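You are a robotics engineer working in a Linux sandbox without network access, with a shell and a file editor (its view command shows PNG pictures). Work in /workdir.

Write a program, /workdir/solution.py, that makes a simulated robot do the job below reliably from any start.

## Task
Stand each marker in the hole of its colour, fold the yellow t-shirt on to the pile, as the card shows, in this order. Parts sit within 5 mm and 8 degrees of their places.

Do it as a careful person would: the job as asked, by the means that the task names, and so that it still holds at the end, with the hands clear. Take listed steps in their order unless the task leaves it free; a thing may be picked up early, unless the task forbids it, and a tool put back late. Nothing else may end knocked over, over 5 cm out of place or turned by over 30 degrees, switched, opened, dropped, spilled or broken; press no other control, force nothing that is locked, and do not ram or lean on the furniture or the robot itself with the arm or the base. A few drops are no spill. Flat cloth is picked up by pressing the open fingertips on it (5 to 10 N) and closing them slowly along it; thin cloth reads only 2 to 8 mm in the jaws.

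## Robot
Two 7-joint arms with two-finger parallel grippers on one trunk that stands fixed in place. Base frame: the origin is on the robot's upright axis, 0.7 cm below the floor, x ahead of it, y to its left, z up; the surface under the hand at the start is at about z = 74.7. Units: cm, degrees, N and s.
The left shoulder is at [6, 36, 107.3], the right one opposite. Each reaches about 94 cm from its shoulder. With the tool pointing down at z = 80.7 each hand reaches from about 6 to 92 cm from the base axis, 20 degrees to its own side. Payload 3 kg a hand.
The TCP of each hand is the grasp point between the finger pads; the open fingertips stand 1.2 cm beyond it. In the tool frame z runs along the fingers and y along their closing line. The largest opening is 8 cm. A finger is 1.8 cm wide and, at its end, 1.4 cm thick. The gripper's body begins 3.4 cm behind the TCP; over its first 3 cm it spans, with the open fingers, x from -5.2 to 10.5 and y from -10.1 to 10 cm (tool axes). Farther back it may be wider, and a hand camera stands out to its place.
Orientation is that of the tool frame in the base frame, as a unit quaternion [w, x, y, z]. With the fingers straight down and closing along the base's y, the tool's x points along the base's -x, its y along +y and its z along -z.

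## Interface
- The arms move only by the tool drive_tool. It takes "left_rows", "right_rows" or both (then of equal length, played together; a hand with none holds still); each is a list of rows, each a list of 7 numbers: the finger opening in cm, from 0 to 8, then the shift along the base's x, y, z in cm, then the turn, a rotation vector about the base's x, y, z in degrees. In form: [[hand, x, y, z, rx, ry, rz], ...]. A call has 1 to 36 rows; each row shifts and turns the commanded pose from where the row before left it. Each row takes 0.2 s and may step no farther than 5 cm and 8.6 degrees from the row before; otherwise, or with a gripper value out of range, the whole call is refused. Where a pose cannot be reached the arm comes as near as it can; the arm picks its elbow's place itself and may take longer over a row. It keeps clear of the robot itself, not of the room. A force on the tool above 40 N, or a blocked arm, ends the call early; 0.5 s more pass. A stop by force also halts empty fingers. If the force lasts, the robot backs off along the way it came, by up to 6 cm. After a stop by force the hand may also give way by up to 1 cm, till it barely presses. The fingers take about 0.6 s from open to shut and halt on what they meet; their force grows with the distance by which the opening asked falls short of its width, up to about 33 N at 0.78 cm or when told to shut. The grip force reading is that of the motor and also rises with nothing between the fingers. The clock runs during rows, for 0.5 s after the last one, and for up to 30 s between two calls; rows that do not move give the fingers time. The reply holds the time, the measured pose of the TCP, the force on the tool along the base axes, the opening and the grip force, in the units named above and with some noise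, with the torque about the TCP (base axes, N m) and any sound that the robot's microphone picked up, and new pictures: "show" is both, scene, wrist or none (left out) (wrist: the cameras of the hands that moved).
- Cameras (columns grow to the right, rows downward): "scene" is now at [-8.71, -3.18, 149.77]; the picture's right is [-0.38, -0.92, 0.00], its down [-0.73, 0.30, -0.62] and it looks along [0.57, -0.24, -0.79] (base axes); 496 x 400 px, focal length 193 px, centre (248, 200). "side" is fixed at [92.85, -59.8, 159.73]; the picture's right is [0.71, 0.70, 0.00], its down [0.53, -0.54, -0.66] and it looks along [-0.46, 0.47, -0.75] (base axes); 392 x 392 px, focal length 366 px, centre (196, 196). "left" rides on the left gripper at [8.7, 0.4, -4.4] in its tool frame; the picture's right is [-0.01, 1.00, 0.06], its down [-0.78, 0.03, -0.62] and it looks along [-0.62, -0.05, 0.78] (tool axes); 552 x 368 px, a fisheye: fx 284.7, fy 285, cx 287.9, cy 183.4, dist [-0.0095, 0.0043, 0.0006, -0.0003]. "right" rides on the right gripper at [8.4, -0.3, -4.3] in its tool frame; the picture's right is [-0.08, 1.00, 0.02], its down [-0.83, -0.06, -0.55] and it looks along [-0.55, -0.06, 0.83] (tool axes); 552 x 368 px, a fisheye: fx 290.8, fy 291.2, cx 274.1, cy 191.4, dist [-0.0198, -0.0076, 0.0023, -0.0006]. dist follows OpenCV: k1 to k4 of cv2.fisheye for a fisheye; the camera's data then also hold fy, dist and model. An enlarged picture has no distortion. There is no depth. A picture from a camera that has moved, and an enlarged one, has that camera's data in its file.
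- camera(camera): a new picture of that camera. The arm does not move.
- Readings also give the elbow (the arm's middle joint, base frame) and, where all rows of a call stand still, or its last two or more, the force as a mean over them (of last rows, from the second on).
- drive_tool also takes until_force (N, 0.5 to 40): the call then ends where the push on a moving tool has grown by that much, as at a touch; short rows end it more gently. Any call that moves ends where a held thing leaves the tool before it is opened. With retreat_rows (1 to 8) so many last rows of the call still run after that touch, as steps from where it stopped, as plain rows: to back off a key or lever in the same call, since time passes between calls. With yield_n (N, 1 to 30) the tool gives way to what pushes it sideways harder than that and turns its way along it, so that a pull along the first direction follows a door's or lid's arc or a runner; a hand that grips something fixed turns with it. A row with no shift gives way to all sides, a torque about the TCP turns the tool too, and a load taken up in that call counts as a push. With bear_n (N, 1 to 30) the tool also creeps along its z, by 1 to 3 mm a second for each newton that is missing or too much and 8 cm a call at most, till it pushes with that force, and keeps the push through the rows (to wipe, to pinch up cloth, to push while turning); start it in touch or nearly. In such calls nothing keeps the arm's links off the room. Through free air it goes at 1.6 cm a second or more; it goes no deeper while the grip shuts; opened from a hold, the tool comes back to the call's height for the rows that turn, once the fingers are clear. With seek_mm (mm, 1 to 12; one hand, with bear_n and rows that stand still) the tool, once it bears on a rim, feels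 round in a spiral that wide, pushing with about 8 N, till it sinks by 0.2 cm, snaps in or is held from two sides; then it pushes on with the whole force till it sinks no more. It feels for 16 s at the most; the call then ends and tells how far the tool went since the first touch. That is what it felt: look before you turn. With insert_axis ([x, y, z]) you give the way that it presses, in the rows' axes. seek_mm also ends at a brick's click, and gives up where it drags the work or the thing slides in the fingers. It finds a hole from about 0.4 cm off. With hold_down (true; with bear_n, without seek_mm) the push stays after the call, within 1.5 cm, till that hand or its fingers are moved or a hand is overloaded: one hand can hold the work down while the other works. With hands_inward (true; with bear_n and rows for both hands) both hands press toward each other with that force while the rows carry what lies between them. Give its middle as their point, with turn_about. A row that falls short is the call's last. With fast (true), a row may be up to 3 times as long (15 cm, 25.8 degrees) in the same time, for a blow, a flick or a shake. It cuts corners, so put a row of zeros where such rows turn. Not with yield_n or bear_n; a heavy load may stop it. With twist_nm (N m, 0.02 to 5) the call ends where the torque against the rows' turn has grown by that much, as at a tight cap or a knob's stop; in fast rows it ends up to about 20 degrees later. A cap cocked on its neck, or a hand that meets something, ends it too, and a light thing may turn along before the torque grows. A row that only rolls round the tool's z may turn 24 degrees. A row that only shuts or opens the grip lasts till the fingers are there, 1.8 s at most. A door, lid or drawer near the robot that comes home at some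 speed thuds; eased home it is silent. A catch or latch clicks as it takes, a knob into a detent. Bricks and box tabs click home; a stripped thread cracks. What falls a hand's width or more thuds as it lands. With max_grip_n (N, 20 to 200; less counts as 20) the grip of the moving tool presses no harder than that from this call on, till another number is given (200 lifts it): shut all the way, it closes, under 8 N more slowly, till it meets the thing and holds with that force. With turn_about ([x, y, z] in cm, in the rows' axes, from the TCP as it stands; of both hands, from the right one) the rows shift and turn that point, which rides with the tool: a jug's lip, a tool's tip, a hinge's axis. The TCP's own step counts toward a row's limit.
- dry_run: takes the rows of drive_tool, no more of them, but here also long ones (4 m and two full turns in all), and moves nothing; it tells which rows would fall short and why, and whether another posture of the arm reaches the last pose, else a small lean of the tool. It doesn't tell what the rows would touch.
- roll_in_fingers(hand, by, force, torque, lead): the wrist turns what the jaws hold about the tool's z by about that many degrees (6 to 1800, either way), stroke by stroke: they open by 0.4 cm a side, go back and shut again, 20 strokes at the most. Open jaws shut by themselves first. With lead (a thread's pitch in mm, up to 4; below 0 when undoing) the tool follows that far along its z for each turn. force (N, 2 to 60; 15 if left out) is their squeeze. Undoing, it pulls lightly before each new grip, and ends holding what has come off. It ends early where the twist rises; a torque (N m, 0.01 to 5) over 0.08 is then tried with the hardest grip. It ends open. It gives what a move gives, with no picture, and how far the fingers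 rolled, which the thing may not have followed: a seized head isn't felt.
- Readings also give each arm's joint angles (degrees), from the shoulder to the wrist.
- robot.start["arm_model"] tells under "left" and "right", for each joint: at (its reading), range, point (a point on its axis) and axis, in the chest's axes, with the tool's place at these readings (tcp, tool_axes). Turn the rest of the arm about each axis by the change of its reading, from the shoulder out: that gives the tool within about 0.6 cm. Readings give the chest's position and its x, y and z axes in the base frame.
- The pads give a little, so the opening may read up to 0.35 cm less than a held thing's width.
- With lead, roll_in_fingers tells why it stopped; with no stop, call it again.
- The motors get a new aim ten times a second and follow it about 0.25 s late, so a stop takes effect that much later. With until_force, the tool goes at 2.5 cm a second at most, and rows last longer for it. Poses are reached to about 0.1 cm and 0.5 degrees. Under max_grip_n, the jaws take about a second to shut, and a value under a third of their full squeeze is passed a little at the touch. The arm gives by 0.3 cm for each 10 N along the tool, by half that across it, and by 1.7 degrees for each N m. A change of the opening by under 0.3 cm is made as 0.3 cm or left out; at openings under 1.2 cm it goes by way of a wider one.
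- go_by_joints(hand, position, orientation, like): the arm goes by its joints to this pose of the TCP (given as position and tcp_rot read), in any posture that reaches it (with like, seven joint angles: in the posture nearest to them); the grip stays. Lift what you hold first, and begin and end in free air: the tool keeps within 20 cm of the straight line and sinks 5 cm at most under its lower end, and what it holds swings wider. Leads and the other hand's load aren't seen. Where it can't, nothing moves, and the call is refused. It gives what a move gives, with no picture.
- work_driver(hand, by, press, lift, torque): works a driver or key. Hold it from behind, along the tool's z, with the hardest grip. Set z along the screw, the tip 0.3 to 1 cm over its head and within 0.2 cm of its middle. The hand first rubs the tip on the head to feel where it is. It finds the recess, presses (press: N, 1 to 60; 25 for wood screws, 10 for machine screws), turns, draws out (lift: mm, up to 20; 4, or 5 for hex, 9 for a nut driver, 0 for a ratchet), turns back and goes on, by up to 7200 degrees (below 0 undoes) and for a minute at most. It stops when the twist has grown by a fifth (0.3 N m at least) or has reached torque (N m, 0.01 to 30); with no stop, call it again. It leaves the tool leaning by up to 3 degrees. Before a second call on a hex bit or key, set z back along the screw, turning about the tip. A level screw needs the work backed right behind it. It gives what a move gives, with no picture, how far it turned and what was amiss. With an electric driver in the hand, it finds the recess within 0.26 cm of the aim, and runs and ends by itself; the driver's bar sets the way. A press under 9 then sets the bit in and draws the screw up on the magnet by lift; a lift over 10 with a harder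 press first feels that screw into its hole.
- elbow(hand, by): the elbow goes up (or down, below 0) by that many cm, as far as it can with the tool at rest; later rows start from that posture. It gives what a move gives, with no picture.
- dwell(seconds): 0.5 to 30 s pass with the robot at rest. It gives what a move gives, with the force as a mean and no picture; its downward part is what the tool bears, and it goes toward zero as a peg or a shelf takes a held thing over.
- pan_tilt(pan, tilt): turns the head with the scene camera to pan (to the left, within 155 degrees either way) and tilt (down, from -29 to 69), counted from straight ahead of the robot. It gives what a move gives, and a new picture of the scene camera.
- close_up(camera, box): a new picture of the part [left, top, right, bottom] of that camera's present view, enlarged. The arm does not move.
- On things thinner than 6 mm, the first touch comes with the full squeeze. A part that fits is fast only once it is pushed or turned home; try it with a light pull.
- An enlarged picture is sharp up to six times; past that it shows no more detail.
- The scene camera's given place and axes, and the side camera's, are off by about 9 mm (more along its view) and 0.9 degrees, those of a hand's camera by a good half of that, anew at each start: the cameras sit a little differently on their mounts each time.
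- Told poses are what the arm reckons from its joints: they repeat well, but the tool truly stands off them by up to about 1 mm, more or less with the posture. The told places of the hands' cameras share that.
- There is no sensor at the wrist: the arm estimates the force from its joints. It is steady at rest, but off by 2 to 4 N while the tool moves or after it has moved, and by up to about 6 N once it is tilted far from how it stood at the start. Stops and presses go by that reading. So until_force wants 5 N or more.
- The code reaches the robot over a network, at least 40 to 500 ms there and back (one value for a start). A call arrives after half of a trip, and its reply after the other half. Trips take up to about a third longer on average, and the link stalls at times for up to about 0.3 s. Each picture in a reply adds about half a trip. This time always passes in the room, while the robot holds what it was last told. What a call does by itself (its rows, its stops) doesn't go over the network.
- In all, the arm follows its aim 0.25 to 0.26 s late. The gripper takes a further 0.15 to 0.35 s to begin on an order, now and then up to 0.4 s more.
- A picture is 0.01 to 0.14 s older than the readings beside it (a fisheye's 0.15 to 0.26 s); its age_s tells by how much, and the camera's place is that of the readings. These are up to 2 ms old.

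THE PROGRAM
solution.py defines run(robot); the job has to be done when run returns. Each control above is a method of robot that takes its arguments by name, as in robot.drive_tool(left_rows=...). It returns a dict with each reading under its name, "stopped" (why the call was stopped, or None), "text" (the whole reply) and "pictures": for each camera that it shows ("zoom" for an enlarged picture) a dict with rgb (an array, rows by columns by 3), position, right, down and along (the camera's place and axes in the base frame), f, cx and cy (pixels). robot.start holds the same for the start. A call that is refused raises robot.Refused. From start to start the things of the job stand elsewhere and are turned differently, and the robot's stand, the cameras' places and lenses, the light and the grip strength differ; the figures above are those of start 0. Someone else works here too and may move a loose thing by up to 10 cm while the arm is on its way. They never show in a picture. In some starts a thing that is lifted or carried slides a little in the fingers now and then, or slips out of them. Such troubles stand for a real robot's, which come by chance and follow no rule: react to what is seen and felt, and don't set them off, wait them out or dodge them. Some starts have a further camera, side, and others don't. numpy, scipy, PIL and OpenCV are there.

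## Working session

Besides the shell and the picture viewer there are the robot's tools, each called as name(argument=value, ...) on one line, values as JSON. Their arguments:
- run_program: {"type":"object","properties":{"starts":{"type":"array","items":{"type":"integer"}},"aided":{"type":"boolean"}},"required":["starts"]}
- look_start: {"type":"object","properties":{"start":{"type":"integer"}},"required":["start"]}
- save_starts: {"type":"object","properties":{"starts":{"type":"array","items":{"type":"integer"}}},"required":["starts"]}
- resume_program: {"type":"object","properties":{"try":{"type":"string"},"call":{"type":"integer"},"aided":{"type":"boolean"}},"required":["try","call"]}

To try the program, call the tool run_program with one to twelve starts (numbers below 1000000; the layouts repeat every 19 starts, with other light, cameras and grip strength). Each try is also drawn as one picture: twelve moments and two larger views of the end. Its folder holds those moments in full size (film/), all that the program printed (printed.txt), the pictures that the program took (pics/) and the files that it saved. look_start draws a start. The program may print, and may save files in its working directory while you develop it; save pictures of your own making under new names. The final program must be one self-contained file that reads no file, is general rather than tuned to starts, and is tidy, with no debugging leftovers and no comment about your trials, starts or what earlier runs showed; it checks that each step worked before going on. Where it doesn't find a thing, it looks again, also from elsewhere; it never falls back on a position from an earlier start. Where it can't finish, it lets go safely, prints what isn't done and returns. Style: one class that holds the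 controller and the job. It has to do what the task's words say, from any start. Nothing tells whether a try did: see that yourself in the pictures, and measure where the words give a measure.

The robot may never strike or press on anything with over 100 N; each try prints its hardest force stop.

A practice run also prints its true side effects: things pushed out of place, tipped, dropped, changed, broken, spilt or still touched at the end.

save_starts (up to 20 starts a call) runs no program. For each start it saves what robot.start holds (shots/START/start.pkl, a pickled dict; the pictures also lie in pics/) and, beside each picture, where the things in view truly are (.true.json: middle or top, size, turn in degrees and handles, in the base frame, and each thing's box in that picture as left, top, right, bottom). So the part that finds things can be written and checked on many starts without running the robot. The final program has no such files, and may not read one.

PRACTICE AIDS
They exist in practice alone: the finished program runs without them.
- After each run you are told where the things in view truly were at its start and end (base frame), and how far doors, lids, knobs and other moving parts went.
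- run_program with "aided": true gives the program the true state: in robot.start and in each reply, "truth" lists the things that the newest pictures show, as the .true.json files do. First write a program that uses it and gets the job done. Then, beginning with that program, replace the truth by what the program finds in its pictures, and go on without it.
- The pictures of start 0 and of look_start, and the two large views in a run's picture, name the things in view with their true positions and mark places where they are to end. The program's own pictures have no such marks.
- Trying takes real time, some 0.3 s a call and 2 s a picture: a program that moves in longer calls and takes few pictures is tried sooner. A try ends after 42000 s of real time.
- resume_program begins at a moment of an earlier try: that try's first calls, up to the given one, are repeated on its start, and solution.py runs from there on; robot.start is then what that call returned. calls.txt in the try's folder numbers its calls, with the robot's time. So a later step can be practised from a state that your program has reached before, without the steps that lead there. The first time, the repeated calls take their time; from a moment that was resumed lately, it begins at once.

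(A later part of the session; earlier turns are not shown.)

View /workdir/tmp/a.png

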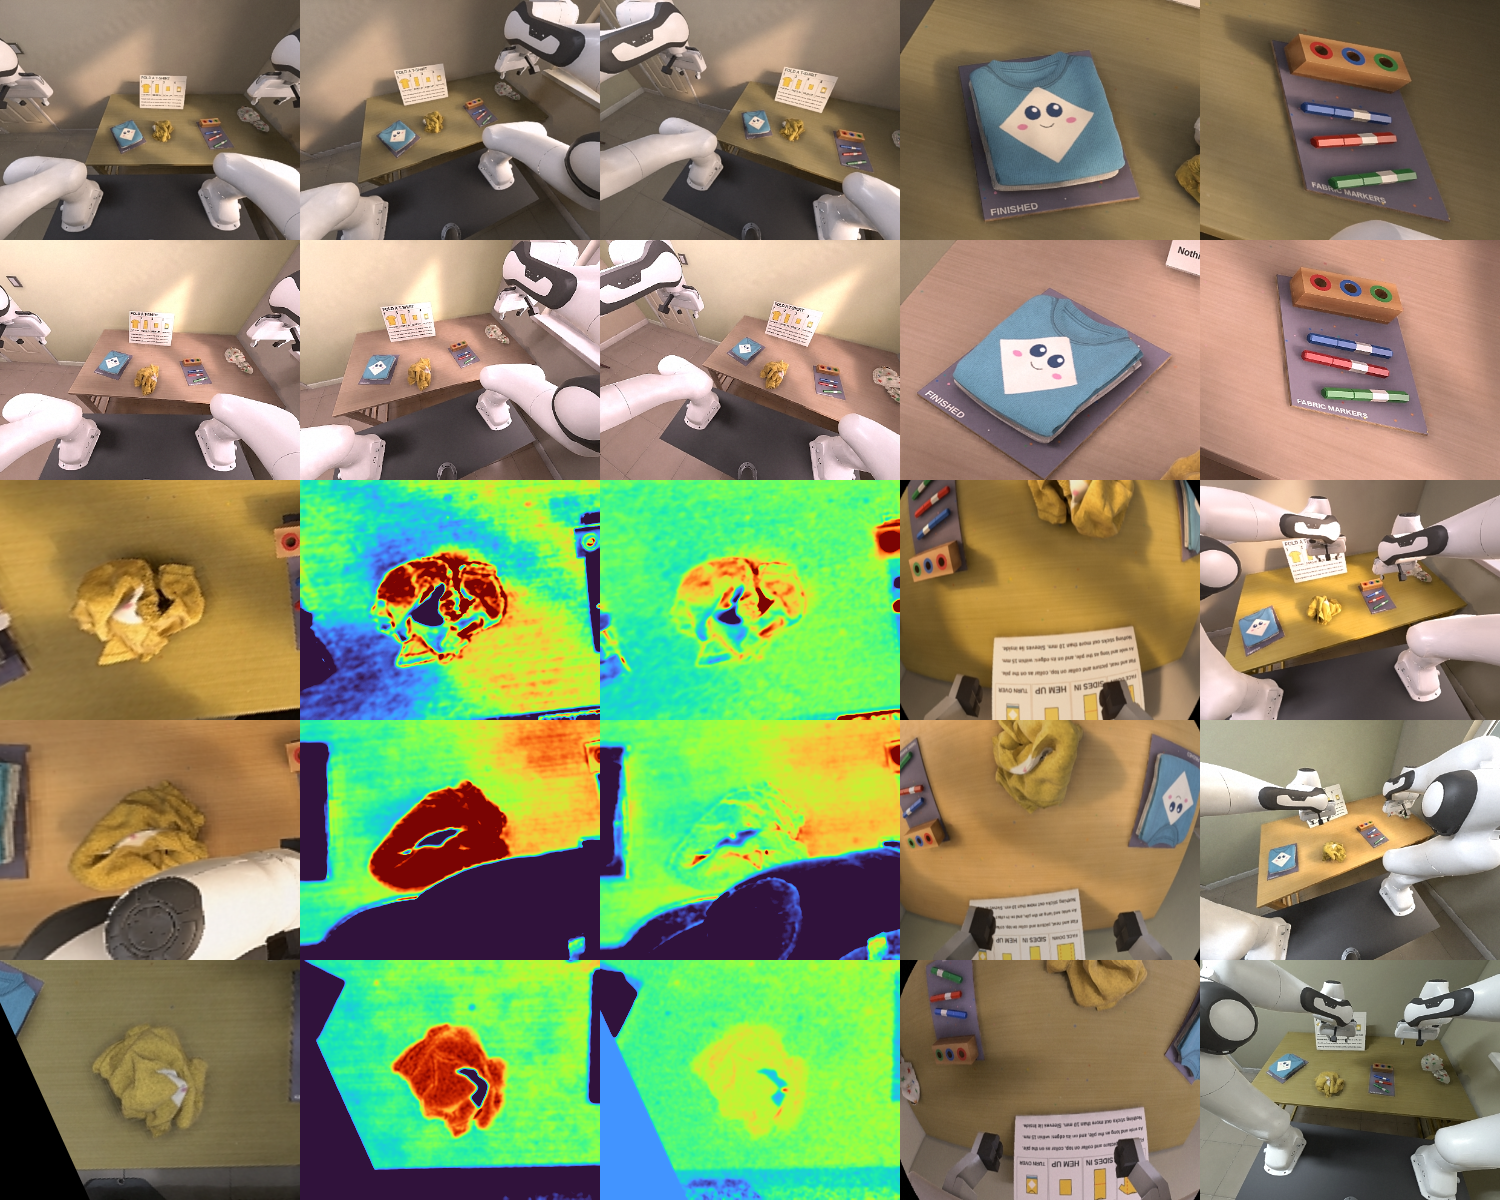

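```bash
cd /workdir && cat mk.sh && cat src/p4.py
```

```text
#!/bin/bash
cd /workdir; cat src/p0.py src/p1.py src/p2.py src/p3.py src/p4.py src/p5.py > dev/lib.py; cat dev/lib.py src/dbg.py > solution.py; cat >> solution.py; python3 -m py_compile solution.py

    # ------------------------------------------- seeing the pile and the room

    def from_above(self, centre, hand="left", yaw=0, distance=36):
        """A picture that a hand takes straight down on a spot."""
        goal = {hand: reaching(hand, self.viewpoint(at(centre, self.table + 4), distance, yaw, 27))}
        if not self.travel(goal, rest=3):
            self.park()
            self.travel(goal, rest=3)
        cam = self.hand_picture(hand)
        self.park("right")
        return cam

    def pile_in(self, cam, centre):
        """The pile's middle, the way its collar points, its size and how far its board reaches, or None."""
        grid = level_plane(centre, self.table + PILE_HEIGHT - 1, (26, 26), 0.12)
        r, g, b = log_colours(sample(cam, grid))
        parts = blobs(morph(pile_mask(r, g, b, 97), cv2.MORPH_OPEN, 3), 10000)
        if not parts:
            return None
        top = hull_of(parts[0])
        middle, size, angle = cv2.minAreaRect(outline_of(grid, top).astype(np.float32))
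        face = hull_of(blobs(top & (r > np.median(r[top]) + 0.4))[0])
        eyes = morph(face, cv2.MORPH_ERODE, 5) & (r < np.median(r[face]) - 0.7)
        if not eyes.any() or not 15 < min(size) < max(size) < 27:
            return None
        collar = bearing(grid[eyes].mean(0) - grid[face].mean(0))
        angle = near(near(angle + 90 * (size[1] > size[0]), collar, 180), 0)
        rims = {turn: self.rim_in(cam, middle, angle + turn, extent / 2)
                for turn, extent in ((0, max(size)), (90, min(size)), (-90, min(size)))}
        return SimpleNamespace(middle=np.array(middle), angle=angle, length=max(size), width=min(size), rims=rims,
                               bare_corner=np.array([rims[0] - 1.5, rims[90] - 1.4]))

    def rim_in(self, cam, middle, outward, half):
        """How far the board reaches from the pile's middle, on a side where the pile itself reaches by half."""
        strip = level_plane(middle + (half + 2.3) * heading(outward), self.table + 0.6, (2.2, 6), 0.1, outward)
        profile = np.median(yellowness(sample(cam, strip))[0], axis=1)
        fall = profile[:-6] - profile[6:]
        first = (fall > min(0.2, 0.9 * fall.max())).argmax()
        return half + 4.2 - 0.1 * (first + fall[first:first + 5].argmax())

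    def look_at_pile(self):
        """Finds the pile. Its home is where it first stood, or where someone else has put it since."""
        expected, at_home = self.pile_spot, self.pile_home and not self.pile_astray()
        for _ in range(3):
            pile = self.pile_in(self.from_above(self.pile_spot), self.pile_spot)
            if pile is None:
                self.park()
                self.pile_spot = self.find_boards()[0]
                continue
            centred = norm(pile.middle - self.pile_spot) < 5
            self.pile, self.pile_spot = pile, pile.middle
            if centred:
                if not self.pile_home or at_home and norm(pile.middle - expected) > 4.5:
                    self.pile_home = pile.middle, pile.angle
                return self.map_room()
        raise RuntimeError("the pile is not to be seen")

    def pile_astray(self, by=2.5):
        middle, angle = self.pile_home
        return bool(norm(self.pile.middle - middle) > by or abs(self.pile.angle - angle) > 25)

    def map_room(self):
        """Maps how high things stand on the table, and the room between them."""
        grid = self.map_grid[..., :2]
        along, across = np.moveaxis(np.abs((grid - self.pile.middle) @ axes(self.pile.angle).T), -1, 0)
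        pile = (along < self.pile.length / 2) & (across < self.pile.width / 2)
        under_pile = (along < self.pile.length / 2 + 4.5) & (across < self.pile.width / 2 + 1.5)
        row = np.min([norm(grid - point[:2]) for point in np.linspace(*self.row(), 9)], 0)
        card = np.clip(3 * (signed_distance(self.tall, 0.4) + 1), 0, 27)
        self.heights = np.max([0.6 * (self.board | under_pile), (PILE_HEIGHT - 0.3) * pile,
                               5.2 * (row < 4.2), 14.5 * (row < 2.4), card], 0)
        self.room = signed_distance(self.on_top & (self.heights < 1), 0.4)
        self.flat = signed_distance(self.on_top & (self.heights == 0), 0.4)
        between = (grid[..., 1] < self.pile_spot[1]) & (grid[..., 1] > self.board_spot[1])
        self.middle = grid.reshape(-1, 2)[np.where(between, self.flat - 0.6 * np.abs(grid[..., 0] - 52), 0).argmax()]

    def best_place(self, cloth, pairs, ways):
        """The origin and the way of the frame in which a piece of cloth lies best.

        The points of the cloth have to lie clear of everything, and the pairs of
        points (left, right) have to be easy to pinch for the two hands.
        """
        best = (np.inf, None, None)
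        for way in ways:
            origins = level_plane(self.middle - cloth.mean(0) @ axes(way), 0, (15, 15), 1.0)[..., :2]
            points = origins[..., None, :] + cloth @ axes(way)
            cost = (excess(1.5, grid_values(self.map_grid, self.room, points)) ** 2).sum(-1) / 3
            cost += excess(1, grid_values(self.map_grid, self.flat, points)).sum(-1) / 4
            cost += abs(way - np.mean(ways)) / 12 + norm(points.mean(-2) - self.middle) / 10
            for pair in np.array(pairs) @ axes(way):
                facing, lean = bearing(pair[0] - pair[1]) - 90, lean_apart(norm(pair[0] - pair[1]))
                leeway = ([(0, lean + sway) for sway in (0, -8, 8)] if lean
                          else [(turn, tilt) for turn in (0, -30, 30) for tilt in (0, -15, 24)])
                for hand, own, other in zip(HANDS, pair, pair[::-1]):
                    yaw, hindered = facing - 90 * SIDE[hand], 40 if lean or hand == "left" else 16
                    cost += np.min([self.pinch_cost(hand, origins + own, yaw + turn, tilt, hindered)
                                    + abs(turn) / 8 for turn, tilt in leeway], 0)
                    cost += crowding(hand, origins + own, origins + other, 1 if lean else 0) ** 2 / 4
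            cost = ndimage.gaussian_filter(cost, 1.8)
            if cost.min() < best[0]:
                best = (cost.min(), origins.reshape(-1, 2)[cost.argmin()], way)
        return best[1:]

    # ---------------------------------------------------- seeing the shirt

    def tint_in(self, cam, grid):
        """How yellow a picture is on a grid, the stand left out.

        On a table that is as yellow as the shirt, being more or less red than the table counts too.
        """
        yellow, red = yellowness(sample(cam, grid))
        if self.red_weight:
            top_yellow, top_red = yellowness(sample(cam, self.map_grid))
            top = self.bare & (self.flat > 2) & (top_yellow > 0.2)
            least = np.median(top_yellow[top]) - 0.2
            wood = top = top & (top_yellow > least)
            for _ in range(6):
                trend = np.linalg.lstsq(self.map_grid[wood], top_red[wood], rcond=None)[0]
                wood = top & (self.red_weight * (top_red - self.map_grid @ trend) < 0.06)
            spots = np.minimum(to_height(cam, grid, self.table), self.map_grid[0, 0])
            yellow += self.red_weight * (red - spots @ trend) * (yellow > least) * (self.inland(spots) > 0.5)
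        stand = np.min([norm(to_height(cam, grid, h[2] - 2) - h + 2 * UP) for h in self.holes.values()], 0)
        return yellow * (red < 0.6 * yellow) * (stand > 5)

    def shirt_in(self, cam, grid, tones, share=0.5):
        """What a picture shows of the shirt on a grid, given how yellow table and cloth are."""
        res = norm(grid[0, 1] - grid[0, 0])
        yellow, bright = self.tint_in(cam, grid), log_colours(sample(cam, grid))[0]
        level, inland = tones[0] + share * (tones[1] - tones[0]), self.inland(to_height(cam, grid, self.table))
        mask = yellow > level
        overhang = signed_distance(morph(mask & (inland > 0), cv2.MORPH_OPEN, 6), res) > -5
        mask &= (inland > 0) | (overhang & (bright > np.percentile(bright, 80) - 0.88))
        mask &= (inland > 3.5) | (signed_distance(morph(mask, cv2.MORPH_OPEN, 7), res) > -0.6)
        parts = blobs(morph(morph(mask, cv2.MORPH_OPEN, 2), cv2.MORPH_CLOSE, 2), 60 / res ** 2)
        if not parts:
            return None
        cloth = max(parts, key=lambda part: (yellow[part] - level).sum())
        white = (yellow < min(tones[0] - 0.08, 0.45 * tones[1])) & (bright > np.median(bright[cloth]) - 0.3)
        mask = ndimage.binary_fill_holes(cloth)
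        for patch in blobs(morph(white, cv2.MORPH_OPEN, 1) & ~mask, 4 / res ** 2):
            if (patch & hull_of(mask)).sum() > 0.8 * patch.sum():
                mask = ndimage.binary_fill_holes(mask | morph(patch, cv2.MORPH_DILATE, 2))
        picture = morph(mask & (yellow < 0.5 * tones[1]), cv2.MORPH_OPEN, 2)
        return SimpleNamespace(grid=grid, mask=mask, outline=outline_of(grid, mask), middle=grid[mask].mean(0)[:2],
                               area=mask.sum() * res ** 2, yellow=cloth, picture=picture, face_up=picture.sum() * res ** 2 > 15)

    def tones_in(self, cam, grid):
        """How yellow the table and the shirt look in a picture."""
        image = sample(cam, grid)
        yellow, shown = yellowness(image)[0], morph(image.max(-1) > 25, cv2.MORPH_ERODE, 3)
        bare = grid_values(self.map_grid, self.bare & (self.flat > 2), grid) > 0.5
        wood = np.percentile(yellow[shown & bare & (norm(grid[..., :2] - self.middle) < 38)], 35)
        cloth = np.sort(yellow[shown])[-int(80 / norm(grid[0, 1] - grid[0, 0]) ** 2)]
        return wood, max(np.median(yellow[shown & (yellow >= (wood + cloth) / 2)]), wood + 0.2)

    def look_at_shirt(self, height=0.5):
        """The shirt on the table, with its edges taken to lie at that height."""
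        for half in (34, 60):
            grid = level_plane(self.middle, self.table + height, (38, half + 4), 0.2)
            frame = self.middle + np.array([[-32, 0], [-20, half], [-20, -half], [30, half], [30, -half]])
            cam = self.head_picture(at(frame, self.table))
            self.tones = self.tones or self.tones_in(cam, grid)
            seen = self.shirt_in(cam, grid, self.tones)
            if seen and np.abs(seen.outline - self.middle)[:, 1].max() < half:
                return seen
        raise RuntimeError("the yellow t-shirt is not to be seen")

    def shirt_from_above(self, centre, height, *view):
        cam, grid = self.from_above(centre, *view), level_plane(centre, self.table + height, (28, 36), 0.2)
        seen = self.shirt_in(cam, grid, self.tones_in(cam, grid), 0.58)
        if seen is None:
            raise RuntimeError("the t-shirt is not where it was laid")
        return seen

    def look_at_hanging(self, hands):
        """The cloth that hangs from the hands, seen in the upright plane through them."""
        top = np.mean([self.aim[h][:3] for h in hands], 0)
        grid = plane(top - (28 + TIP) * UP, UP, (0, 1, 0), (28, 20), 0.2)
        seen = self.shirt_in(self.head_picture(grid[::18, ::18]), grid, self.tones)
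        if seen is None or not self.holds(hands):
            raise RuntimeError("the t-shirt slipped out of the fingers")
        seen.length = top[2] - grid[seen.mask][:, 2].min() - 3
        seen.by_hem = seen.yellow[20:35, 60:140].mean() > 0.9 and seen.mask[40:170, 40:160].mean() > 0.96
        seen.face_up = seen.picture[110:210, 60:140].sum() * 0.2 ** 2 > 15
        return seen

    # --------------------------------------------------- handling the cloth

    def cleared(self, goal):
        """The goal, raised till the hand touches nothing."""
        points = goal[:3] + HAND_SHAPE @ tool_axes(goal[3:6]).T
        sunk = self.table + 0.3 + grid_values(self.map_grid, self.heights, points) - points[:, 2]
        return goal + pose(max(sunk.max(), 0) * UP)

    def feasible(self, goals):
        """The goals, leaning and raised as far as the arms need to reach them and to keep clear."""
        for hand, other in zip(goals, reversed(goals)):
            own = goals[hand][:2]
            lean = min(3 * crowding(hand, own, goals[other][:2], 4), 20) * at(unit(own - shoulder(hand)[:2]), 0)
            goals = {h: turned(g, -SIDE[h] * lean) for h, g in goals.items()}
        return {h: self.cleared(reaching(h, g)) for h, g in goals.items()}

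    def pinch_cost(self, hand, points, yaw, tilt, hindered=np.inf):
        """How hard it is for a hand to pinch at these points of the table; things in its way cost hindered at most."""
        points, tool = at(points, self.table + TIP), tool_axes([yaw, tilt, 0])
        shape = points[..., None, :] + HAND_SHAPE @ tool.T
        sunk = (self.table + grid_values(self.map_grid, self.heights, shape) - shape[..., 2]).max(-1)
        stretch, twist = stretch_of(hand, points, tool[:, 2]), np.abs(near(yaw - easy_yaw(hand, points), 0))
        from_other_arm = norm((points - shoulder(hand) * [1, -1, 1])[..., :2])
        return (abs(tilt) / 8 + excess(twist, 100) / 15 + excess(30, stretch) + excess(31, from_other_arm) ** 2 / 3
                + excess(stretch, 68) ** 2 / 2 + np.minimum(20 * excess(sunk, 1.0), hindered))

    def grasp_pose(self, hand, points, yaws, opening, tilts=(0, -10, 12, -20, 24), costs=0.0):
        """The easiest pinch at one of the points, and its cost; the first yaws are preferred."""
        points = np.atleast_2d(points)
        cost = np.array([[self.pinch_cost(hand, points, yaw, tilt) + costs + rank for tilt in tilts]
                         for rank, yaw in enumerate(yaws)])
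        i, k, n = np.unravel_index(cost.argmin(), cost.shape)
        yaw = near(yaws[i], easy_yaw(hand, points[n]))
        return cost.min(), self.cleared(pose(at(points[n], self.table + TIP), yaw, tilts[k], 0, opening)) + pose(0.3 * UP)

    def both_hands(self, points, facing, height, lead=0.0):
        """Poses of both hands side by side, cameras outward, leaning apart if they are close.

        The fingers close along the facing direction and point that way by lead.
        """
        tilt = lean_apart(norm(points["left"] - points["right"]))
        return self.feasible({h: pose(at(points[h], self.table + height), facing - 90 * SIDE[h], tilt, lead * SIDE[h])
                              for h in HANDS})

    def holds(self, hands):
        return all(0.08 < self.gap(h) < 2.5 for h in hands)

    def can_pinch(self, hand, grasp):
        return self.pinch_cost(hand, grasp, *grasp[3:5]) < 20

    def come_to(self, grasps):
        """Sets the fingers down, with no arm's shoulder joint turned round."""
        self.travel(grasps)
        for hand, grasp in grasps.items():
            if abs(self.now[hand + "_joint angles"][0]) > 100:
                above = reaching(hand, self.changed(hand, z=self.table + 30))
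                self.move({hand: above}, skips=0)
< truncated lines 248-281 >
...ses of one hand or both."""
        arrived = self.move({h: [goals[h] for goals in way] for h in way[0]}, step=step)
        if not self.holds(way[0]):
            raise RuntimeError("the t-shirt slipped out of the fingers")
        if not arrived and max(norm((g - self.aim[h])[:3]) for h, g in way[-1].items()) > 3:
            raise RuntimeError("the hands could not carry the t-shirt all the way")

    def let_go(self, hands, sweep=(0, 0)):
        """Opens the fingers, strokes the pinched cloth flat by a sweep and leaves."""
        self.move({h: [self.changed(h, grip=3.5), self.cleared(reaching(h, self.changed(h, at(sweep, 0.1), grip=3.5))),
                       reaching(h, self.changed(h, at(sweep, 9), grip=3.5)),
                       reaching(h, self.changed(h, at(sweep, 0), z=max(self.aim[h][2] + 9, self.table + 20), grip=3.5))]
                   for h in hands}, step=(4, 1.5, 3, 4.8), skips=1)
        self.park(*hands)

    def on_line(self, hand, along, height):
        """A pose over the line across the free table that leads to that hand's side."""
        point = self.middle - [3, 0] + max(along, -34 - SIDE[hand] * self.middle[1]) * heading(105 * SIDE[hand])
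        return self.feasible({hand: pose(at(point, self.table + height), -90 * SIDE[hand])})

    def hang_from(self, hand, over):
        """Lifts the cloth over a spot till it hangs freely from one hand; returns its length."""
        height = max(self.table + 25, self.aim[hand][2])
        self.carry([{hand: reaching(hand, pose(at(over, height), self.aim[hand][3]))},
                    self.on_line(hand, -6, 55), self.on_line(hand, -10, 55), self.on_line(hand, -11, 55)], step=4.5)
        return float(np.clip(self.look_at_hanging([hand]).length, 22, 48))

    def trail_down(self, hand, length):
        """Lays the hanging cloth out in a line and lets go."""
        end = min(length / 2 + 3, 20)
        self.carry([self.on_line(hand, end - back, height) for back, height in (
            (length + 9, length + 5), (0.45 * length + 6, 0.8 * length), (4, 0.4 * length), (0, 4))], step=4.5)
        self.dropped_at = [self.aim[hand][:2].copy()]
        self.let_go([hand])

    def put_down(self):
        """Sets down whatever the hands still hold, on the free part of the table."""
        hands = [h for h in HANDS if self.aim[h][6] == 0 and self.holds([h])]
        if len(hands) == 1:
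            self.park(HANDS[hands[0] == "left"])
        if hands and max(self.aim[h][2] for h in hands) > self.table + 15:
            shift = at(self.middle - np.mean([self.aim[h][:2] for h in hands], 0), 0)
            self.move({h: [reaching(h, self.changed(h, part * shift, z=self.table + height))
                           for part, height in ((0, 52), (1, 52), (1, 10))] for h in hands})
        if hands:
            self.let_go(hands)
        self.park()

    # ------------------------------------------------------------ spreading

    def tip_grasp(self, hand, seen, tip, opening):
        """A pinch across an end of the cloth that sticks out."""
        cloth = seen.grid[seen.mask][:, :2]
        outward = bearing(tip - cloth[norm(cloth - tip) < 9].mean(0))
        point = seated(seen.grid, seen.mask & (self.inland(seen.grid) > 0), tip - 1.5 * heading(outward), outward + 90, opening)
        return self.grasp_pose(hand, point, outward + np.array([180, 0, 145, 215, 35, -35, 90, -90]), opening)

    def free_fingers(self):
        """If the shirt is not on the table, it may have caught on a finger: the other hand pulls it off."""
        for hand, other in (HANDS, HANDS[::-1]):
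            with suppress(RuntimeError):
                return self.look_at_shirt()
            way = [self.on_line(hand, *spot)[hand] + pose(0 * UP, grip=4) for spot in ((23, 60), (-16, 52), (5, 36), (23, 21))]
            self.move({hand: way})
            with suppress(RuntimeError):
                seen = self.look_at_shirt()
                tip = seen.outline[norm(seen.outline - way[-1][:2]).argmax()]
                self.pinch({other: self.tip_grasp(other, seen, tip, 5)[1]})
            self.move({hand: way[0]}, step=1.5)
            self.put_down()

    def hang_up(self, height):
        """Lifts what both hands hold and turns it across the robot's view."""
        left, right = (self.aim[h][:2] for h in HANDS)
        middle, width, facing = (left + right) / 2, norm(left - right), near(bearing(left - right) - 90, 0)
        start = self.both_hands(abreast(middle, facing, width), facing, 2)
        way = []
        for part in np.linspace(0.1, 1, 10):
            risen, turned = min(1.0, 1.5 * part), excess(part, 0.2) / 0.8
            turn = facing * (1 - turned)
            goals = self.both_hands(abreast(middle + turned * (self.middle - middle), turn, width), turn, height * risen)
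            way.append({h: g + (1 - risen) * (self.aim[h] - start[h]) for h, g in goals.items()})
        self.carry(way, step=4.8)

    def span(self):
        return norm(self.aim["left"][:2] - self.aim["right"][:2])

    def draw_apart(self, width):
        """Widens the hands to that span, or till the cloth is taut."""
        height = self.aim["left"][2] - self.table
        if self.span() < width:
            self.move(self.both_hands(abreast(self.middle, 0, width), 0, height), step=0.35, until_force=5)
            if self.now["stopped"]:
                self.move(self.both_hands(abreast(self.middle, 0, self.span() - 1.2), 0, height))

    def lay_out(self, end, trail, length, facing):
        """Lowers the hanging cloth so that this length of it trails from the hands in the direction trail."""
        left, right = (self.aim[h][:3] for h in HANDS)
        middle, width, high = (left + right)[:2] / 2, norm(left - right) - 0.6, left[2] - self.table
        first = end + (length + 3) * heading(trail)
        way = [self.both_hands(abreast(middle + part * (first - middle), part * facing, width), part * facing, high)
               for part in np.linspace(0.2, 1, 5)]
        for along, height in ((length + 2, length + 2.5), *np.linspace((length - 5, length - 3), (4, 7), 7), (0, 3)):
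            way.append(self.both_hands(abreast(end + along * heading(trail), facing, width), facing, height))
        self.carry(way, step=3.7)
        self.let_go(HANDS)

    def spread_ends(self):
        """Draws the two held ends apart and lays the cloth between them on the table."""
        cloth = np.vstack([np.linspace((along, -half), (along, half), 6) for along, half in ((0, 25), (15, 21), (30, 16))])
        pairs = [(along, half) * TWINS for along, half in ((0, 21), (27, 14), (33, 14))]
        end, trail = self.best_place(cloth, pairs, range(-25, 26, 5))
        self.dropped_at = None
        self.draw_apart(45)
        ends = abreast(end, trail, self.span())
        self.lay_out(end, trail, 31, trail)
        self.dropped_at = list(ends.values())

    def spread_by_far_ends(self, seen, vagary):
        """Hangs the shirt from an end, chosen with that much chance; its lowest point is then a sleeve or a hem corner."""
        tips = seen.outline[cv2.convexHull(seen.outline.astype(np.float32), returnPoints=False)[:, 0]]
        behind = excess(unit(tips - seen.middle) @ unit(seen.middle - self.head["position"][:2]), 0.2)
        if self.dropped_at is None:
            score = norm(tips - seen.middle) - 12 * behind * (seen.area < 650)
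        else:
            score = norm(tips[:, None] - self.dropped_at).min(1)
        score += self.chance.normal(0, vagary, len(tips))
        options = [(*self.tip_grasp(hand, seen, tips[i], 3.6 + min(self.misses, 3)), score[i], hand)
                   for i in np.argsort(-score)[:8] for hand in HANDS]
        _, grasp, _, hand = min(options, key=lambda option: option[0] - option[2])
        least, self.dropped_at = 39 if self.dropped_at is None else 33, None
        if not self.pinch({hand: grasp}):
            return False
        other, across = HANDS[hand == "left"], heading(105 * SIDE[hand])
        length = self.hang_from(hand, seen.middle)
        if length > least:
            self.carry([self.on_line(hand, along, height)
                        for along, height in ((-16, length + 4), (5, 0.8 * length), (23, 0.48 * length))], step=4.5)
            for opening in (3.6, 5):
                seen = self.look_at_shirt()
                tip = seen.outline[(seen.outline @ across).argmin()]
                if (self.aim[hand][:2] - tip) @ across < 22:
                    break
                if self.pinch({other: self.tip_grasp(other, seen, tip, opening)[1]}):
                    self.hang_up(40)
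                    self.spread_ends()
                    return True
            self.carry([self.on_line(hand, 0, length + 4)], step=4.5)
        self.trail_down(hand, length)
        return True

    def spread_by_sleeves(self, seen, cuffs):
        cuffs = sorted(cuffs, key=lambda cuff: -cuff[1])
        grasps = {h: self.tip_grasp(h, seen, cuff, 3.4 + min(self.misses, 2))[1] for h, cuff in zip(HANDS, cuffs)}
        if not self.pinch(grasps):
            return False
        self.hang_up(40)
        self.spread_ends()
        return True

    def paired_grasps(self, points, facing, opening):
        """Pinches of both hands side by side; where they are close they lean apart, and both a little to the freer side."""
        lean, yaws = lean_apart(norm(points["left"] - points["right"])), {h: facing - 90 * SIDE[h] for h in HANDS}
        if lean:
            choices = [{h: [lean + SIDE[h] * sway] for h in HANDS} for sway in (0, 5, -5, 10, -10)]
        else:
            choices = [{h: [-18] if SIDE[h] * facing > 60 else [0, -10, 12, -20, 24] for h in HANDS}]
        best = min(({h: self.grasp_pose(h, points[h], [yaws[h]], opening, tilts[h]) for h in HANDS} for tilts in choices),
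                   key=lambda pair: round(pair["left"][0] + pair["right"][0], 3))
        return {h: pose(g[:3], yaws[h], *g[4:]) for h, (_, g) in best.items()}

    def corner_grasps(self, seen, corners, opening, inset):
        """Pinches of both hands that scoop up an edge near its corners, that far inside it if the outer fingers have room."""
        facing = near(bearing(corners["left"] - corners["right"]) - 90, 0)
        middle, width = (corners["left"] + corners["right"]) / 2, norm(corners["left"] - corners["right"])
        outward = near(facing, bearing(middle - seen.middle), 180)
        points = abreast(middle, facing, max(width - 2 * inset - 0.8, 12.4))
        for hand in HANDS:
            point = edge_point(seen.outline, points[hand], outward, inset)
            room = grid_values(self.map_grid, self.room, [point + (opening / 2 + 1.4) * heading(outward)])
            points[hand] = point - np.clip(1 - room, 0, 2.5) * heading(outward)
        return self.paired_grasps(points, facing, opening)

    def folding_place(self):
        """Where to lay the hem, and which way it points: aslant, so that both hands reach a side or an end."""
        cloth = np.vstack([SHIRT, (SHIRT + np.roll(SHIRT, 1, 0)) / 2, box_points((-14, 14), (-8, 8), 9)])
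        cloth = cloth * [-1, 0.96] - [20, 0]
        ends = [(along, 6.7) * TWINS for along in (0.5, -20, -37)]
        sides = [[(-1.3, 14.8 * side), (-28, 21.5 * side)] for side in (1, -1)]
        return self.best_place(cloth, ends + sides, range(20, 66, 5))

    def spread_by_hem(self, seen, corners):
        """Lays the shirt face down with its collar toward the robot.

        If it hangs the wrong way round for that, it is laid sideways, so that the hands can change corners.
        Its shoulders touch the table with their back first, so that the sleeves do not curl under.
        """
        more = 0.6 * min(self.misses, 3)
        for _ in range(2):
            grasps = self.corner_grasps(seen, corners, 3.0 + more, 1.1 + more)
            if not self.pinch({h: g if self.can_pinch(h, g) else self.tip_grasp(h, seen, corners[h], 3.4)[1]
                               for h, g in grasps.items()}):
                return False
            self.hang_up(46)
            self.draw_apart(28.3)
            hanging = self.look_at_hanging(HANDS)
            if not hanging.by_hem:
                self.spread_ends()
                return True
            if not hanging.face_up:
                break
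            side = 1 if self.middle[1] > 0 else -1
            hem = np.array([(0, 13.5), (0, -13.5)])
            end, trail = self.best_place(box_points((-2, 34), (-15, 15), 8), [hem, -hem], side * np.arange(80, 101, 5))
            self.lay_out(end, trail, 24, trail)
            seen = self.look_at_shirt()
            corners = end_corners(seen.outline, trail + 180)
        else:
            return True
        self.carry([self.both_hands(abreast(self.middle + [ahead, 0], 0, self.span()), 0, height)
                    for ahead, height in ((9, 44), (4, 39), (-14, 20), (-14, 20), (4, 39), (4, 46))], step=4)
        end, facing = self.folding_place()
        self.lay_out(end, facing + 180, 40, facing)
        return True

    def spread_shirt(self):
        """Unfolds the shirt step by step till it lies ready for folding; returns it and the box of its body."""
        done, self.misses = [], 0
        for _ in range(18):
            seen = self.look_at_shirt()
            lay, share = fit_lay(seen.outline, folded=False)
            if share > 0.86:
                body = box_around(seen.outline, near(lay[2] + 180, 0), (0.52, 0.92))
                flat = turned_in(seen, body) < 1.1 and abs(collar_offset(seen.outline, body)) < 2.8
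                if done[-1:] == ["hem"] and flat and not seen.face_up and 10 < body.angle < 78:
                    return seen, body
                hem, cuffs = ([corner_of(seen.outline, lay, c, side) for side in (-1, 1)] for c in (HEM, CUFF_TOP))
            elif seen.area > 560:
                lay, share = fit_lay(seen.outline, folded=True)
                aslant = 14 < abs(near(lay[4], 0, 180)) < 60
                hem = share > 0.87 and not aslant and corners_in_sight(seen.outline, lay, HEM)
                cuffs = share > 0.86 and corners_in_sight(seen.outline, lay, CUFF_TOP) or likely_cuffs(seen.outline, lay)
            else:
                hem = cuffs = None
            if hem and self.misses < 2 and done[-3:] != ["hem"] * 3:
                step, spread = "hem", partial(self.spread_by_hem, seen, dict(zip(HANDS, sorted(hem, key=lambda c: -c[1]))))
            elif cuffs and abs(cuffs[0] - cuffs[1])[1] > 14 and done[-3:] != ["sleeves"] * 3:
                step, spread = "sleeves", partial(self.spread_by_sleeves, seen, cuffs)
            else:
                step, spread = "ends", partial(self.spread_by_far_ends, seen, self.misses + np.clip(len(done) - 3, 0.3, 5))
            done.append(step)
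            try:
                self.misses = 0 if spread() else self.misses + 1
            except RuntimeError:
                self.put_down()
        raise RuntimeError("the t-shirt could not be spread out")
```

```bash
cd /workdir && cat dev/tcal.py dev/tcol.py dev/util.py dev/ed.py; diff -r src src_046
```

```text
from util import *
import lib,sys,pickle
from lib import *
np.set_printoptions(precision=3,suppress=True,linewidth=200)
def survey(run,cls=None):
    fs=sorted(glob.glob(run+'/pics/*.png'),key=lambda f:int(os.path.basename(f).split('_')[0]))
    st={os.path.basename(f)[4:-4]:load(f) for f in fs if '/000_' in f}
    P=[load(f) for f in [f for f in fs if '/000_' not in f][:19]]
    cls=cls or lib.Job
    j=cls.__new__(cls); j.table=74.2; j.gains={n:white_gains(c['rgb']) for n,c in st.items()}
    j.tones=j.dropped_at=j.pile_home=None
    class R:
        def pan_tilt(s,**k): return {'pictures':{'scene':P.pop(0)}}
        def close_up(s,**k): return {'pictures':{'zoom':P.pop(0)}}
        def camera(s,camera): return {'pictures':{camera:P.pop(0)}}
    j.robot=R(); j.park=j.move=j.travel=j.feel_table=lambda *a,**k:True
    cal=j.calibrate
    def c(views,spots): j.groups=[(views[h],spots[h]) for h in HANDS]; cal(views,spots); j.views={'right':[remounted(c,j.mount['right']) for _,c in views['right'][:-1]]}
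    j.calibrate=c
    j.survey()
    return j
if __name__=='__main__':
  for run in sys.argv[1:]:
    j=survey(run); print(run,j.table,j.pile_spot,j.board_spot,j.gains); print(j.mount); print(j.holes)
    for views,spot in j.groups:
        px,seen=track_features([c for _,c in views],level_plane(spot,spot[2],(22,20),0.1))
        pts,miss=triangulate([remounted(c,j.mount[n]) for n,c in views],px,seen)
        ok=norm(miss).max(0)<0.004
        print(' seen',seen.sum(1),'inliers',seen[:,ok].sum(1),'median miss',np.median(norm(miss).max(0)))
from tcal import *
def maps(im,blur=1.0):
    r,g,b=log_colours(im,blur)
    return (r+g)/2-b, r-g, g
def show(a,lo,hi): return cv2.applyColorMap((np.clip((a-lo)/(hi-lo),0,1)*255).astype(np.uint8),cv2.COLORMAP_TURBO)[...,::-1]
if __name__=='__main__':
    run='/workdir/runs/046_start137'
    j=survey(run); print(j.gains)
    ims=[]
    for n in (196,254,257):
        f=glob.glob(run+'/pics/%03d_*.png'%n)[0]; name='left' if 'left' in f else 'scene'
        cam=j.corrected(name,load(f)); g=level_plane((50,0),j.table+.5,(38,38),.2); im=sample(cam,g)
        y,r,l=maps(im); my,mr=np.median(y[80:280,100:300]),np.median(r[80:280,100:300]); print(my,mr)
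        l0=np.log(im[...,1].astype(np.float32)+4); t=np.sqrt(cv2.GaussianBlur((l0-cv2.GaussianBlur(l0,(0,0),2))**2,(0,0),2))
        ims+=[im,show(y,my-.2,my+.3),show(r,mr-.15,mr+.2),show(t,0,.08)]
    sheet(ims,4)
import json,glob,sys,os
import numpy as np, cv2
from PIL import Image
def load(f):
    f=f.replace('.png','')
    c=json.load(open(f+'.json'))
    for k in ('position','right','down','along','dist'):
        if k in c: c[k]=np.array(c[k],float)
    c['rgb']=np.array(Image.open(f+'.png').convert('RGB'))
    return c
def sheet(ims,n,out='/workdir/tmp/a.png',labels=None):
    ims=[np.dstack([i]*3) if i.ndim==2 else i for i in ims]
    h=max(i.shape[0] for i in ims);w=max(i.shape[1] for i in ims)
    M=np.zeros((h*((len(ims)+n-1)//n),w*min(n,len(ims)),3),np.uint8)
    for k,i in enumerate(ims):
        M[k//n*h:k//n*h+i.shape[0],k%n*w:k%n*w+i.shape[1]]=i
        if labels: cv2.putText(M,str(labels[k]),(k%n*w+2,k//n*h+12),0,.42,(255,255,255),1)
    Image.fromarray(M).save(out)
def offline(run):
    """Job after the survey, rebuilt from a run's pictures."""
    import lib,pickle
    from lib import at,remounted,HANDS
    fs=[f for f in sorted(glob.glob(run+'/pics/*.png')) if '/000_' not in f]
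    P=[load(f) for f in fs[:19]]
    j=lib.Job.__new__(lib.Job); j.mount={n:np.zeros(6) for n in HANDS+('scene',)}; j.table=74.2
    class R:
        def pan_tilt(s,**k): return {'pictures':{'scene':P.pop(0)}}
        def close_up(s,**k): return {'pictures':{'zoom':P.pop(0)}}
        def camera(s,camera): return {'pictures':{camera:P.pop(0)}}
    j.robot=R(); j.park=j.move=j.travel=j.feel_table=lambda *a,**k:True
    while P[1]['rgb'].shape==P[0]['rgb'].shape and abs(P[1]['f']-P[0]['f'])<1: P.pop(0)
    keep=P[2]
    j.survey(); P[:]=[keep]
    return j
def job_of(run):
    import lib,pickle
    j=lib.Job.__new__(lib.Job); j.__dict__.update(pickle.load(open(sorted(glob.glob(run+'/state_*.pkl'),key=os.path.getmtime)[0],'rb'))); return j
def draw_lay(im,g,lay,col):
    import lib
    for f in lib.flaps(lay): cv2.polylines(im,[np.round(lib.grid_pixels(g,f)).astype(np.int32)],True,col,1)
def pics(run):
    """call number -> picture file"""
    fs=sorted((f for f in glob.glob(run+'/pics/*.png') if '/000_' not in f),key=lambda f:int(os.path.basename(f).split('_')[0]))
    ns=[int(l.split()[0][1:]) for l in open(run+'/log.txt') if l[0]=='#' and l.split()[3] in ('close_up','camera','pan_tilt')]
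    return dict(zip(ns,fs))
def looks(run):
    """(call, tag, truth) for each look at the shirt"""
    n=0; out=[]
    for l in open(run+'/log.txt'):
        if l[0]=='#': n=int(l.split()[0][1:])
        elif l.startswith('seen'): out.append((n,l.split()[1],eval(l[l.index('{'):]) if '{' in l else None))
    return out
def seen_at(run,n,height=0.5,j=None):
    import lib
    j=j or job_of(run); cam=lib.remounted(load(pics(run)[n]),j.mount['scene'])
    g=lib.level_plane(j.middle,j.table+height,(38,38),0.2); s=j.shirt_in(cam,g,j.tones)
    if s: s.cam=cam
    return j,s
import re
def sub(f,a,b):
    f='/workdir/src/'+f+'.py'; p=open(f).read(); assert p.count(a)==1,(f,a,p.count(a)); open(f,'w').write(p.replace(a,b))
def subdef(f,name,new):
    f='/workdir/src/'+f+'.py'; p=open(f).read(); m=re.search(r'^( *)def '+name+r'\(.*?(?=\n\n+\1(def |# -|[A-Z#])|\Z)',p,re.S|re.M); assert m,name
    rest=p[m.end():]
    if not new: open(f,'w').write((p[:m.start()]+rest.lstrip('\n')).rstrip('\n')+'\n'); return
    open(f,'w').write(p[:m.start()]+new.strip('\n')+('\n' if not rest else '')+rest)
diff -r src/p0.py src_046/p0.py
23d22
< STAND_HEIGHT = 4.7                       # with its board
diff -r src/p2.py src_046/p2.py
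214c214,216
<         self.calibrate({h: views[h] + [("scene", from_head[h])] for h in HANDS}, spots)
---
>         groups = [(views[h] + [("scene", from_head[h])], spots[h]) for h in HANDS]
>         self.calibrate(groups)
>         self.views = {h: [remounted(c, self.mount[h]) for _, c in views[h]] for h in HANDS}
217a220
>         self.find_holes()
219,221c222,224
<     def calibrate(self, views, spots):
<         """Finds the mounting errors with which all pictures agree, above all on the stand's holes, and places these."""
<         names, groups = list(self.mount), [views[h] for h in ("left", "right", "right")]
---
>     def calibrate(self, groups):
>         """Finds the mounting errors with which all pictures agree."""
>         names = list(self.mount)
223c226,227
<         tracks = [track_features([c for _, c in views[h]], level_plane(spots[h], spots[h][2], (22, 20), 0.1)) for h in HANDS]
---
>         tracks = [list(track_features([c for _, c in views], level_plane(spot, spot[2], (22, 20), 0.1)))
>                   for views, spot in groups]
226d229
<         tracks.append(self.track_rings([c for _, c in views["right"]]))
230c233,234
<             return [triangulate([remounted(c, mount[n]) for n, c in group], *track) for group, track in zip(groups, tracks)]
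---
>             return [triangulate([remounted(c, mount[n]) for n, c in views], *track)
>                     for (views, _), track in zip(groups, tracks)]
237c241
<             weights = [trust * np.exp(-(norm(miss).max(0) / limit / trust) ** 2) for trust, (_, miss) in zip((1, 1, 3), solve(errors))]
---
>             weights = [np.exp(-(norm(miss).max(0) / limit) ** 2) for _, miss in solve(errors)]
239,240d242
<         if weights[2].max() < 1:
<             raise RuntimeError("the pictures do not agree on where the stand is")
242,244c244,245
<         holes = solve(errors)[2][0]
<         top = np.average(holes[:, 2], weights=weights[2])
<         self.holes, self.table = dict(zip(COLOURS, at(holes, top))), top - STAND_HEIGHT
---
>         points = solve(errors)[1][0][weights[1] >= min(0.3, np.median(weights[1]))]
>         self.table = float(np.percentile(points[:, 2], 12)) - 0.5
diff -r src/p3.py src_046/p3.py
4c4
<     def rings_in(self, cam, z):
---
>     def rings_in(self, cam, z, colours=COLOURS):
12c12
<         for colour in COLOURS:
---
>         for colour in colours:
21,23c21,24
<     def track_rings(self, cams):
<         """The pixels at which several pictures show the three rings, and whether they do."""
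<         rings = [self.rings_in(cam, self.table + STAND_HEIGHT) for cam in cams]
---
>     def find_holes(self):
>         """Places the stand's holes from the survey's pictures."""
>         cams = self.views["right"] + [self.head_picture_of(at(self.board_spot, self.table + 2), 21)]
>         rings = [self.rings_in(cam, self.table + 4.8) for cam in cams]
27c28,31
<         return [project(cam, [found.get(c, UP) for c in COLOURS]) for cam, found in zip(cams, rings)], seen
---
>         pixels = [project(cam, [found.get(c, UP) for c in COLOURS]) for cam, found in zip(cams, rings)]
>         holes, _ = triangulate(cams, pixels, seen)
>         holes[:, 2] = np.clip(holes[:, 2].mean(), self.table + 4.2, self.table + 5.4)
>         self.holes = dict(zip(COLOURS, holes))
diff -r src/p4.py src_046/p4.py
107,125d106
<     def tint_in(self, cam, grid):
<         """How yellow a picture is on a grid, the stand left out.
< 
<         On a table that is as yellow as the shirt, being more or less red than the table counts too.
<         """
<         yellow, red = yellowness(sample(cam, grid))
<         if self.red_weight:
<             top_yellow, top_red = yellowness(sample(cam, self.map_grid))
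<             top = self.bare & (self.flat > 2) & (top_yellow > 0.2)
<             least = np.median(top_yellow[top]) - 0.2
<             wood = top = top & (top_yellow > least)
<             for _ in range(6):
<                 trend = np.linalg.lstsq(self.map_grid[wood], top_red[wood], rcond=None)[0]
<                 wood = top & (self.red_weight * (top_red - self.map_grid @ trend) < 0.06)
<             spots = np.minimum(to_height(cam, grid, self.table), self.map_grid[0, 0])
<             yellow += self.red_weight * (red - spots @ trend) * (yellow > least) * (self.inland(spots) > 0.5)
<         stand = np.min([norm(to_height(cam, grid, h[2] - 2) - h + 2 * UP) for h in self.holes.values()], 0)
<         return yellow * (red < 0.6 * yellow) * (stand > 5)
< 
129c110,112
<         yellow, bright = self.tint_in(cam, grid), log_colours(sample(cam, grid))[0]
---
>         image = sample(cam, grid)
>         (yellow, red), bright = yellowness(image), log_colours(image)[0]
>         stand = np.min([norm(to_height(cam, grid, h[2] - 2) - h + 2 * UP) for h in self.holes.values()], 0)
131c114
<         mask = yellow > level
---
>         mask = (yellow > level) & (red < 0.6 * yellow) & (stand > 5)
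```

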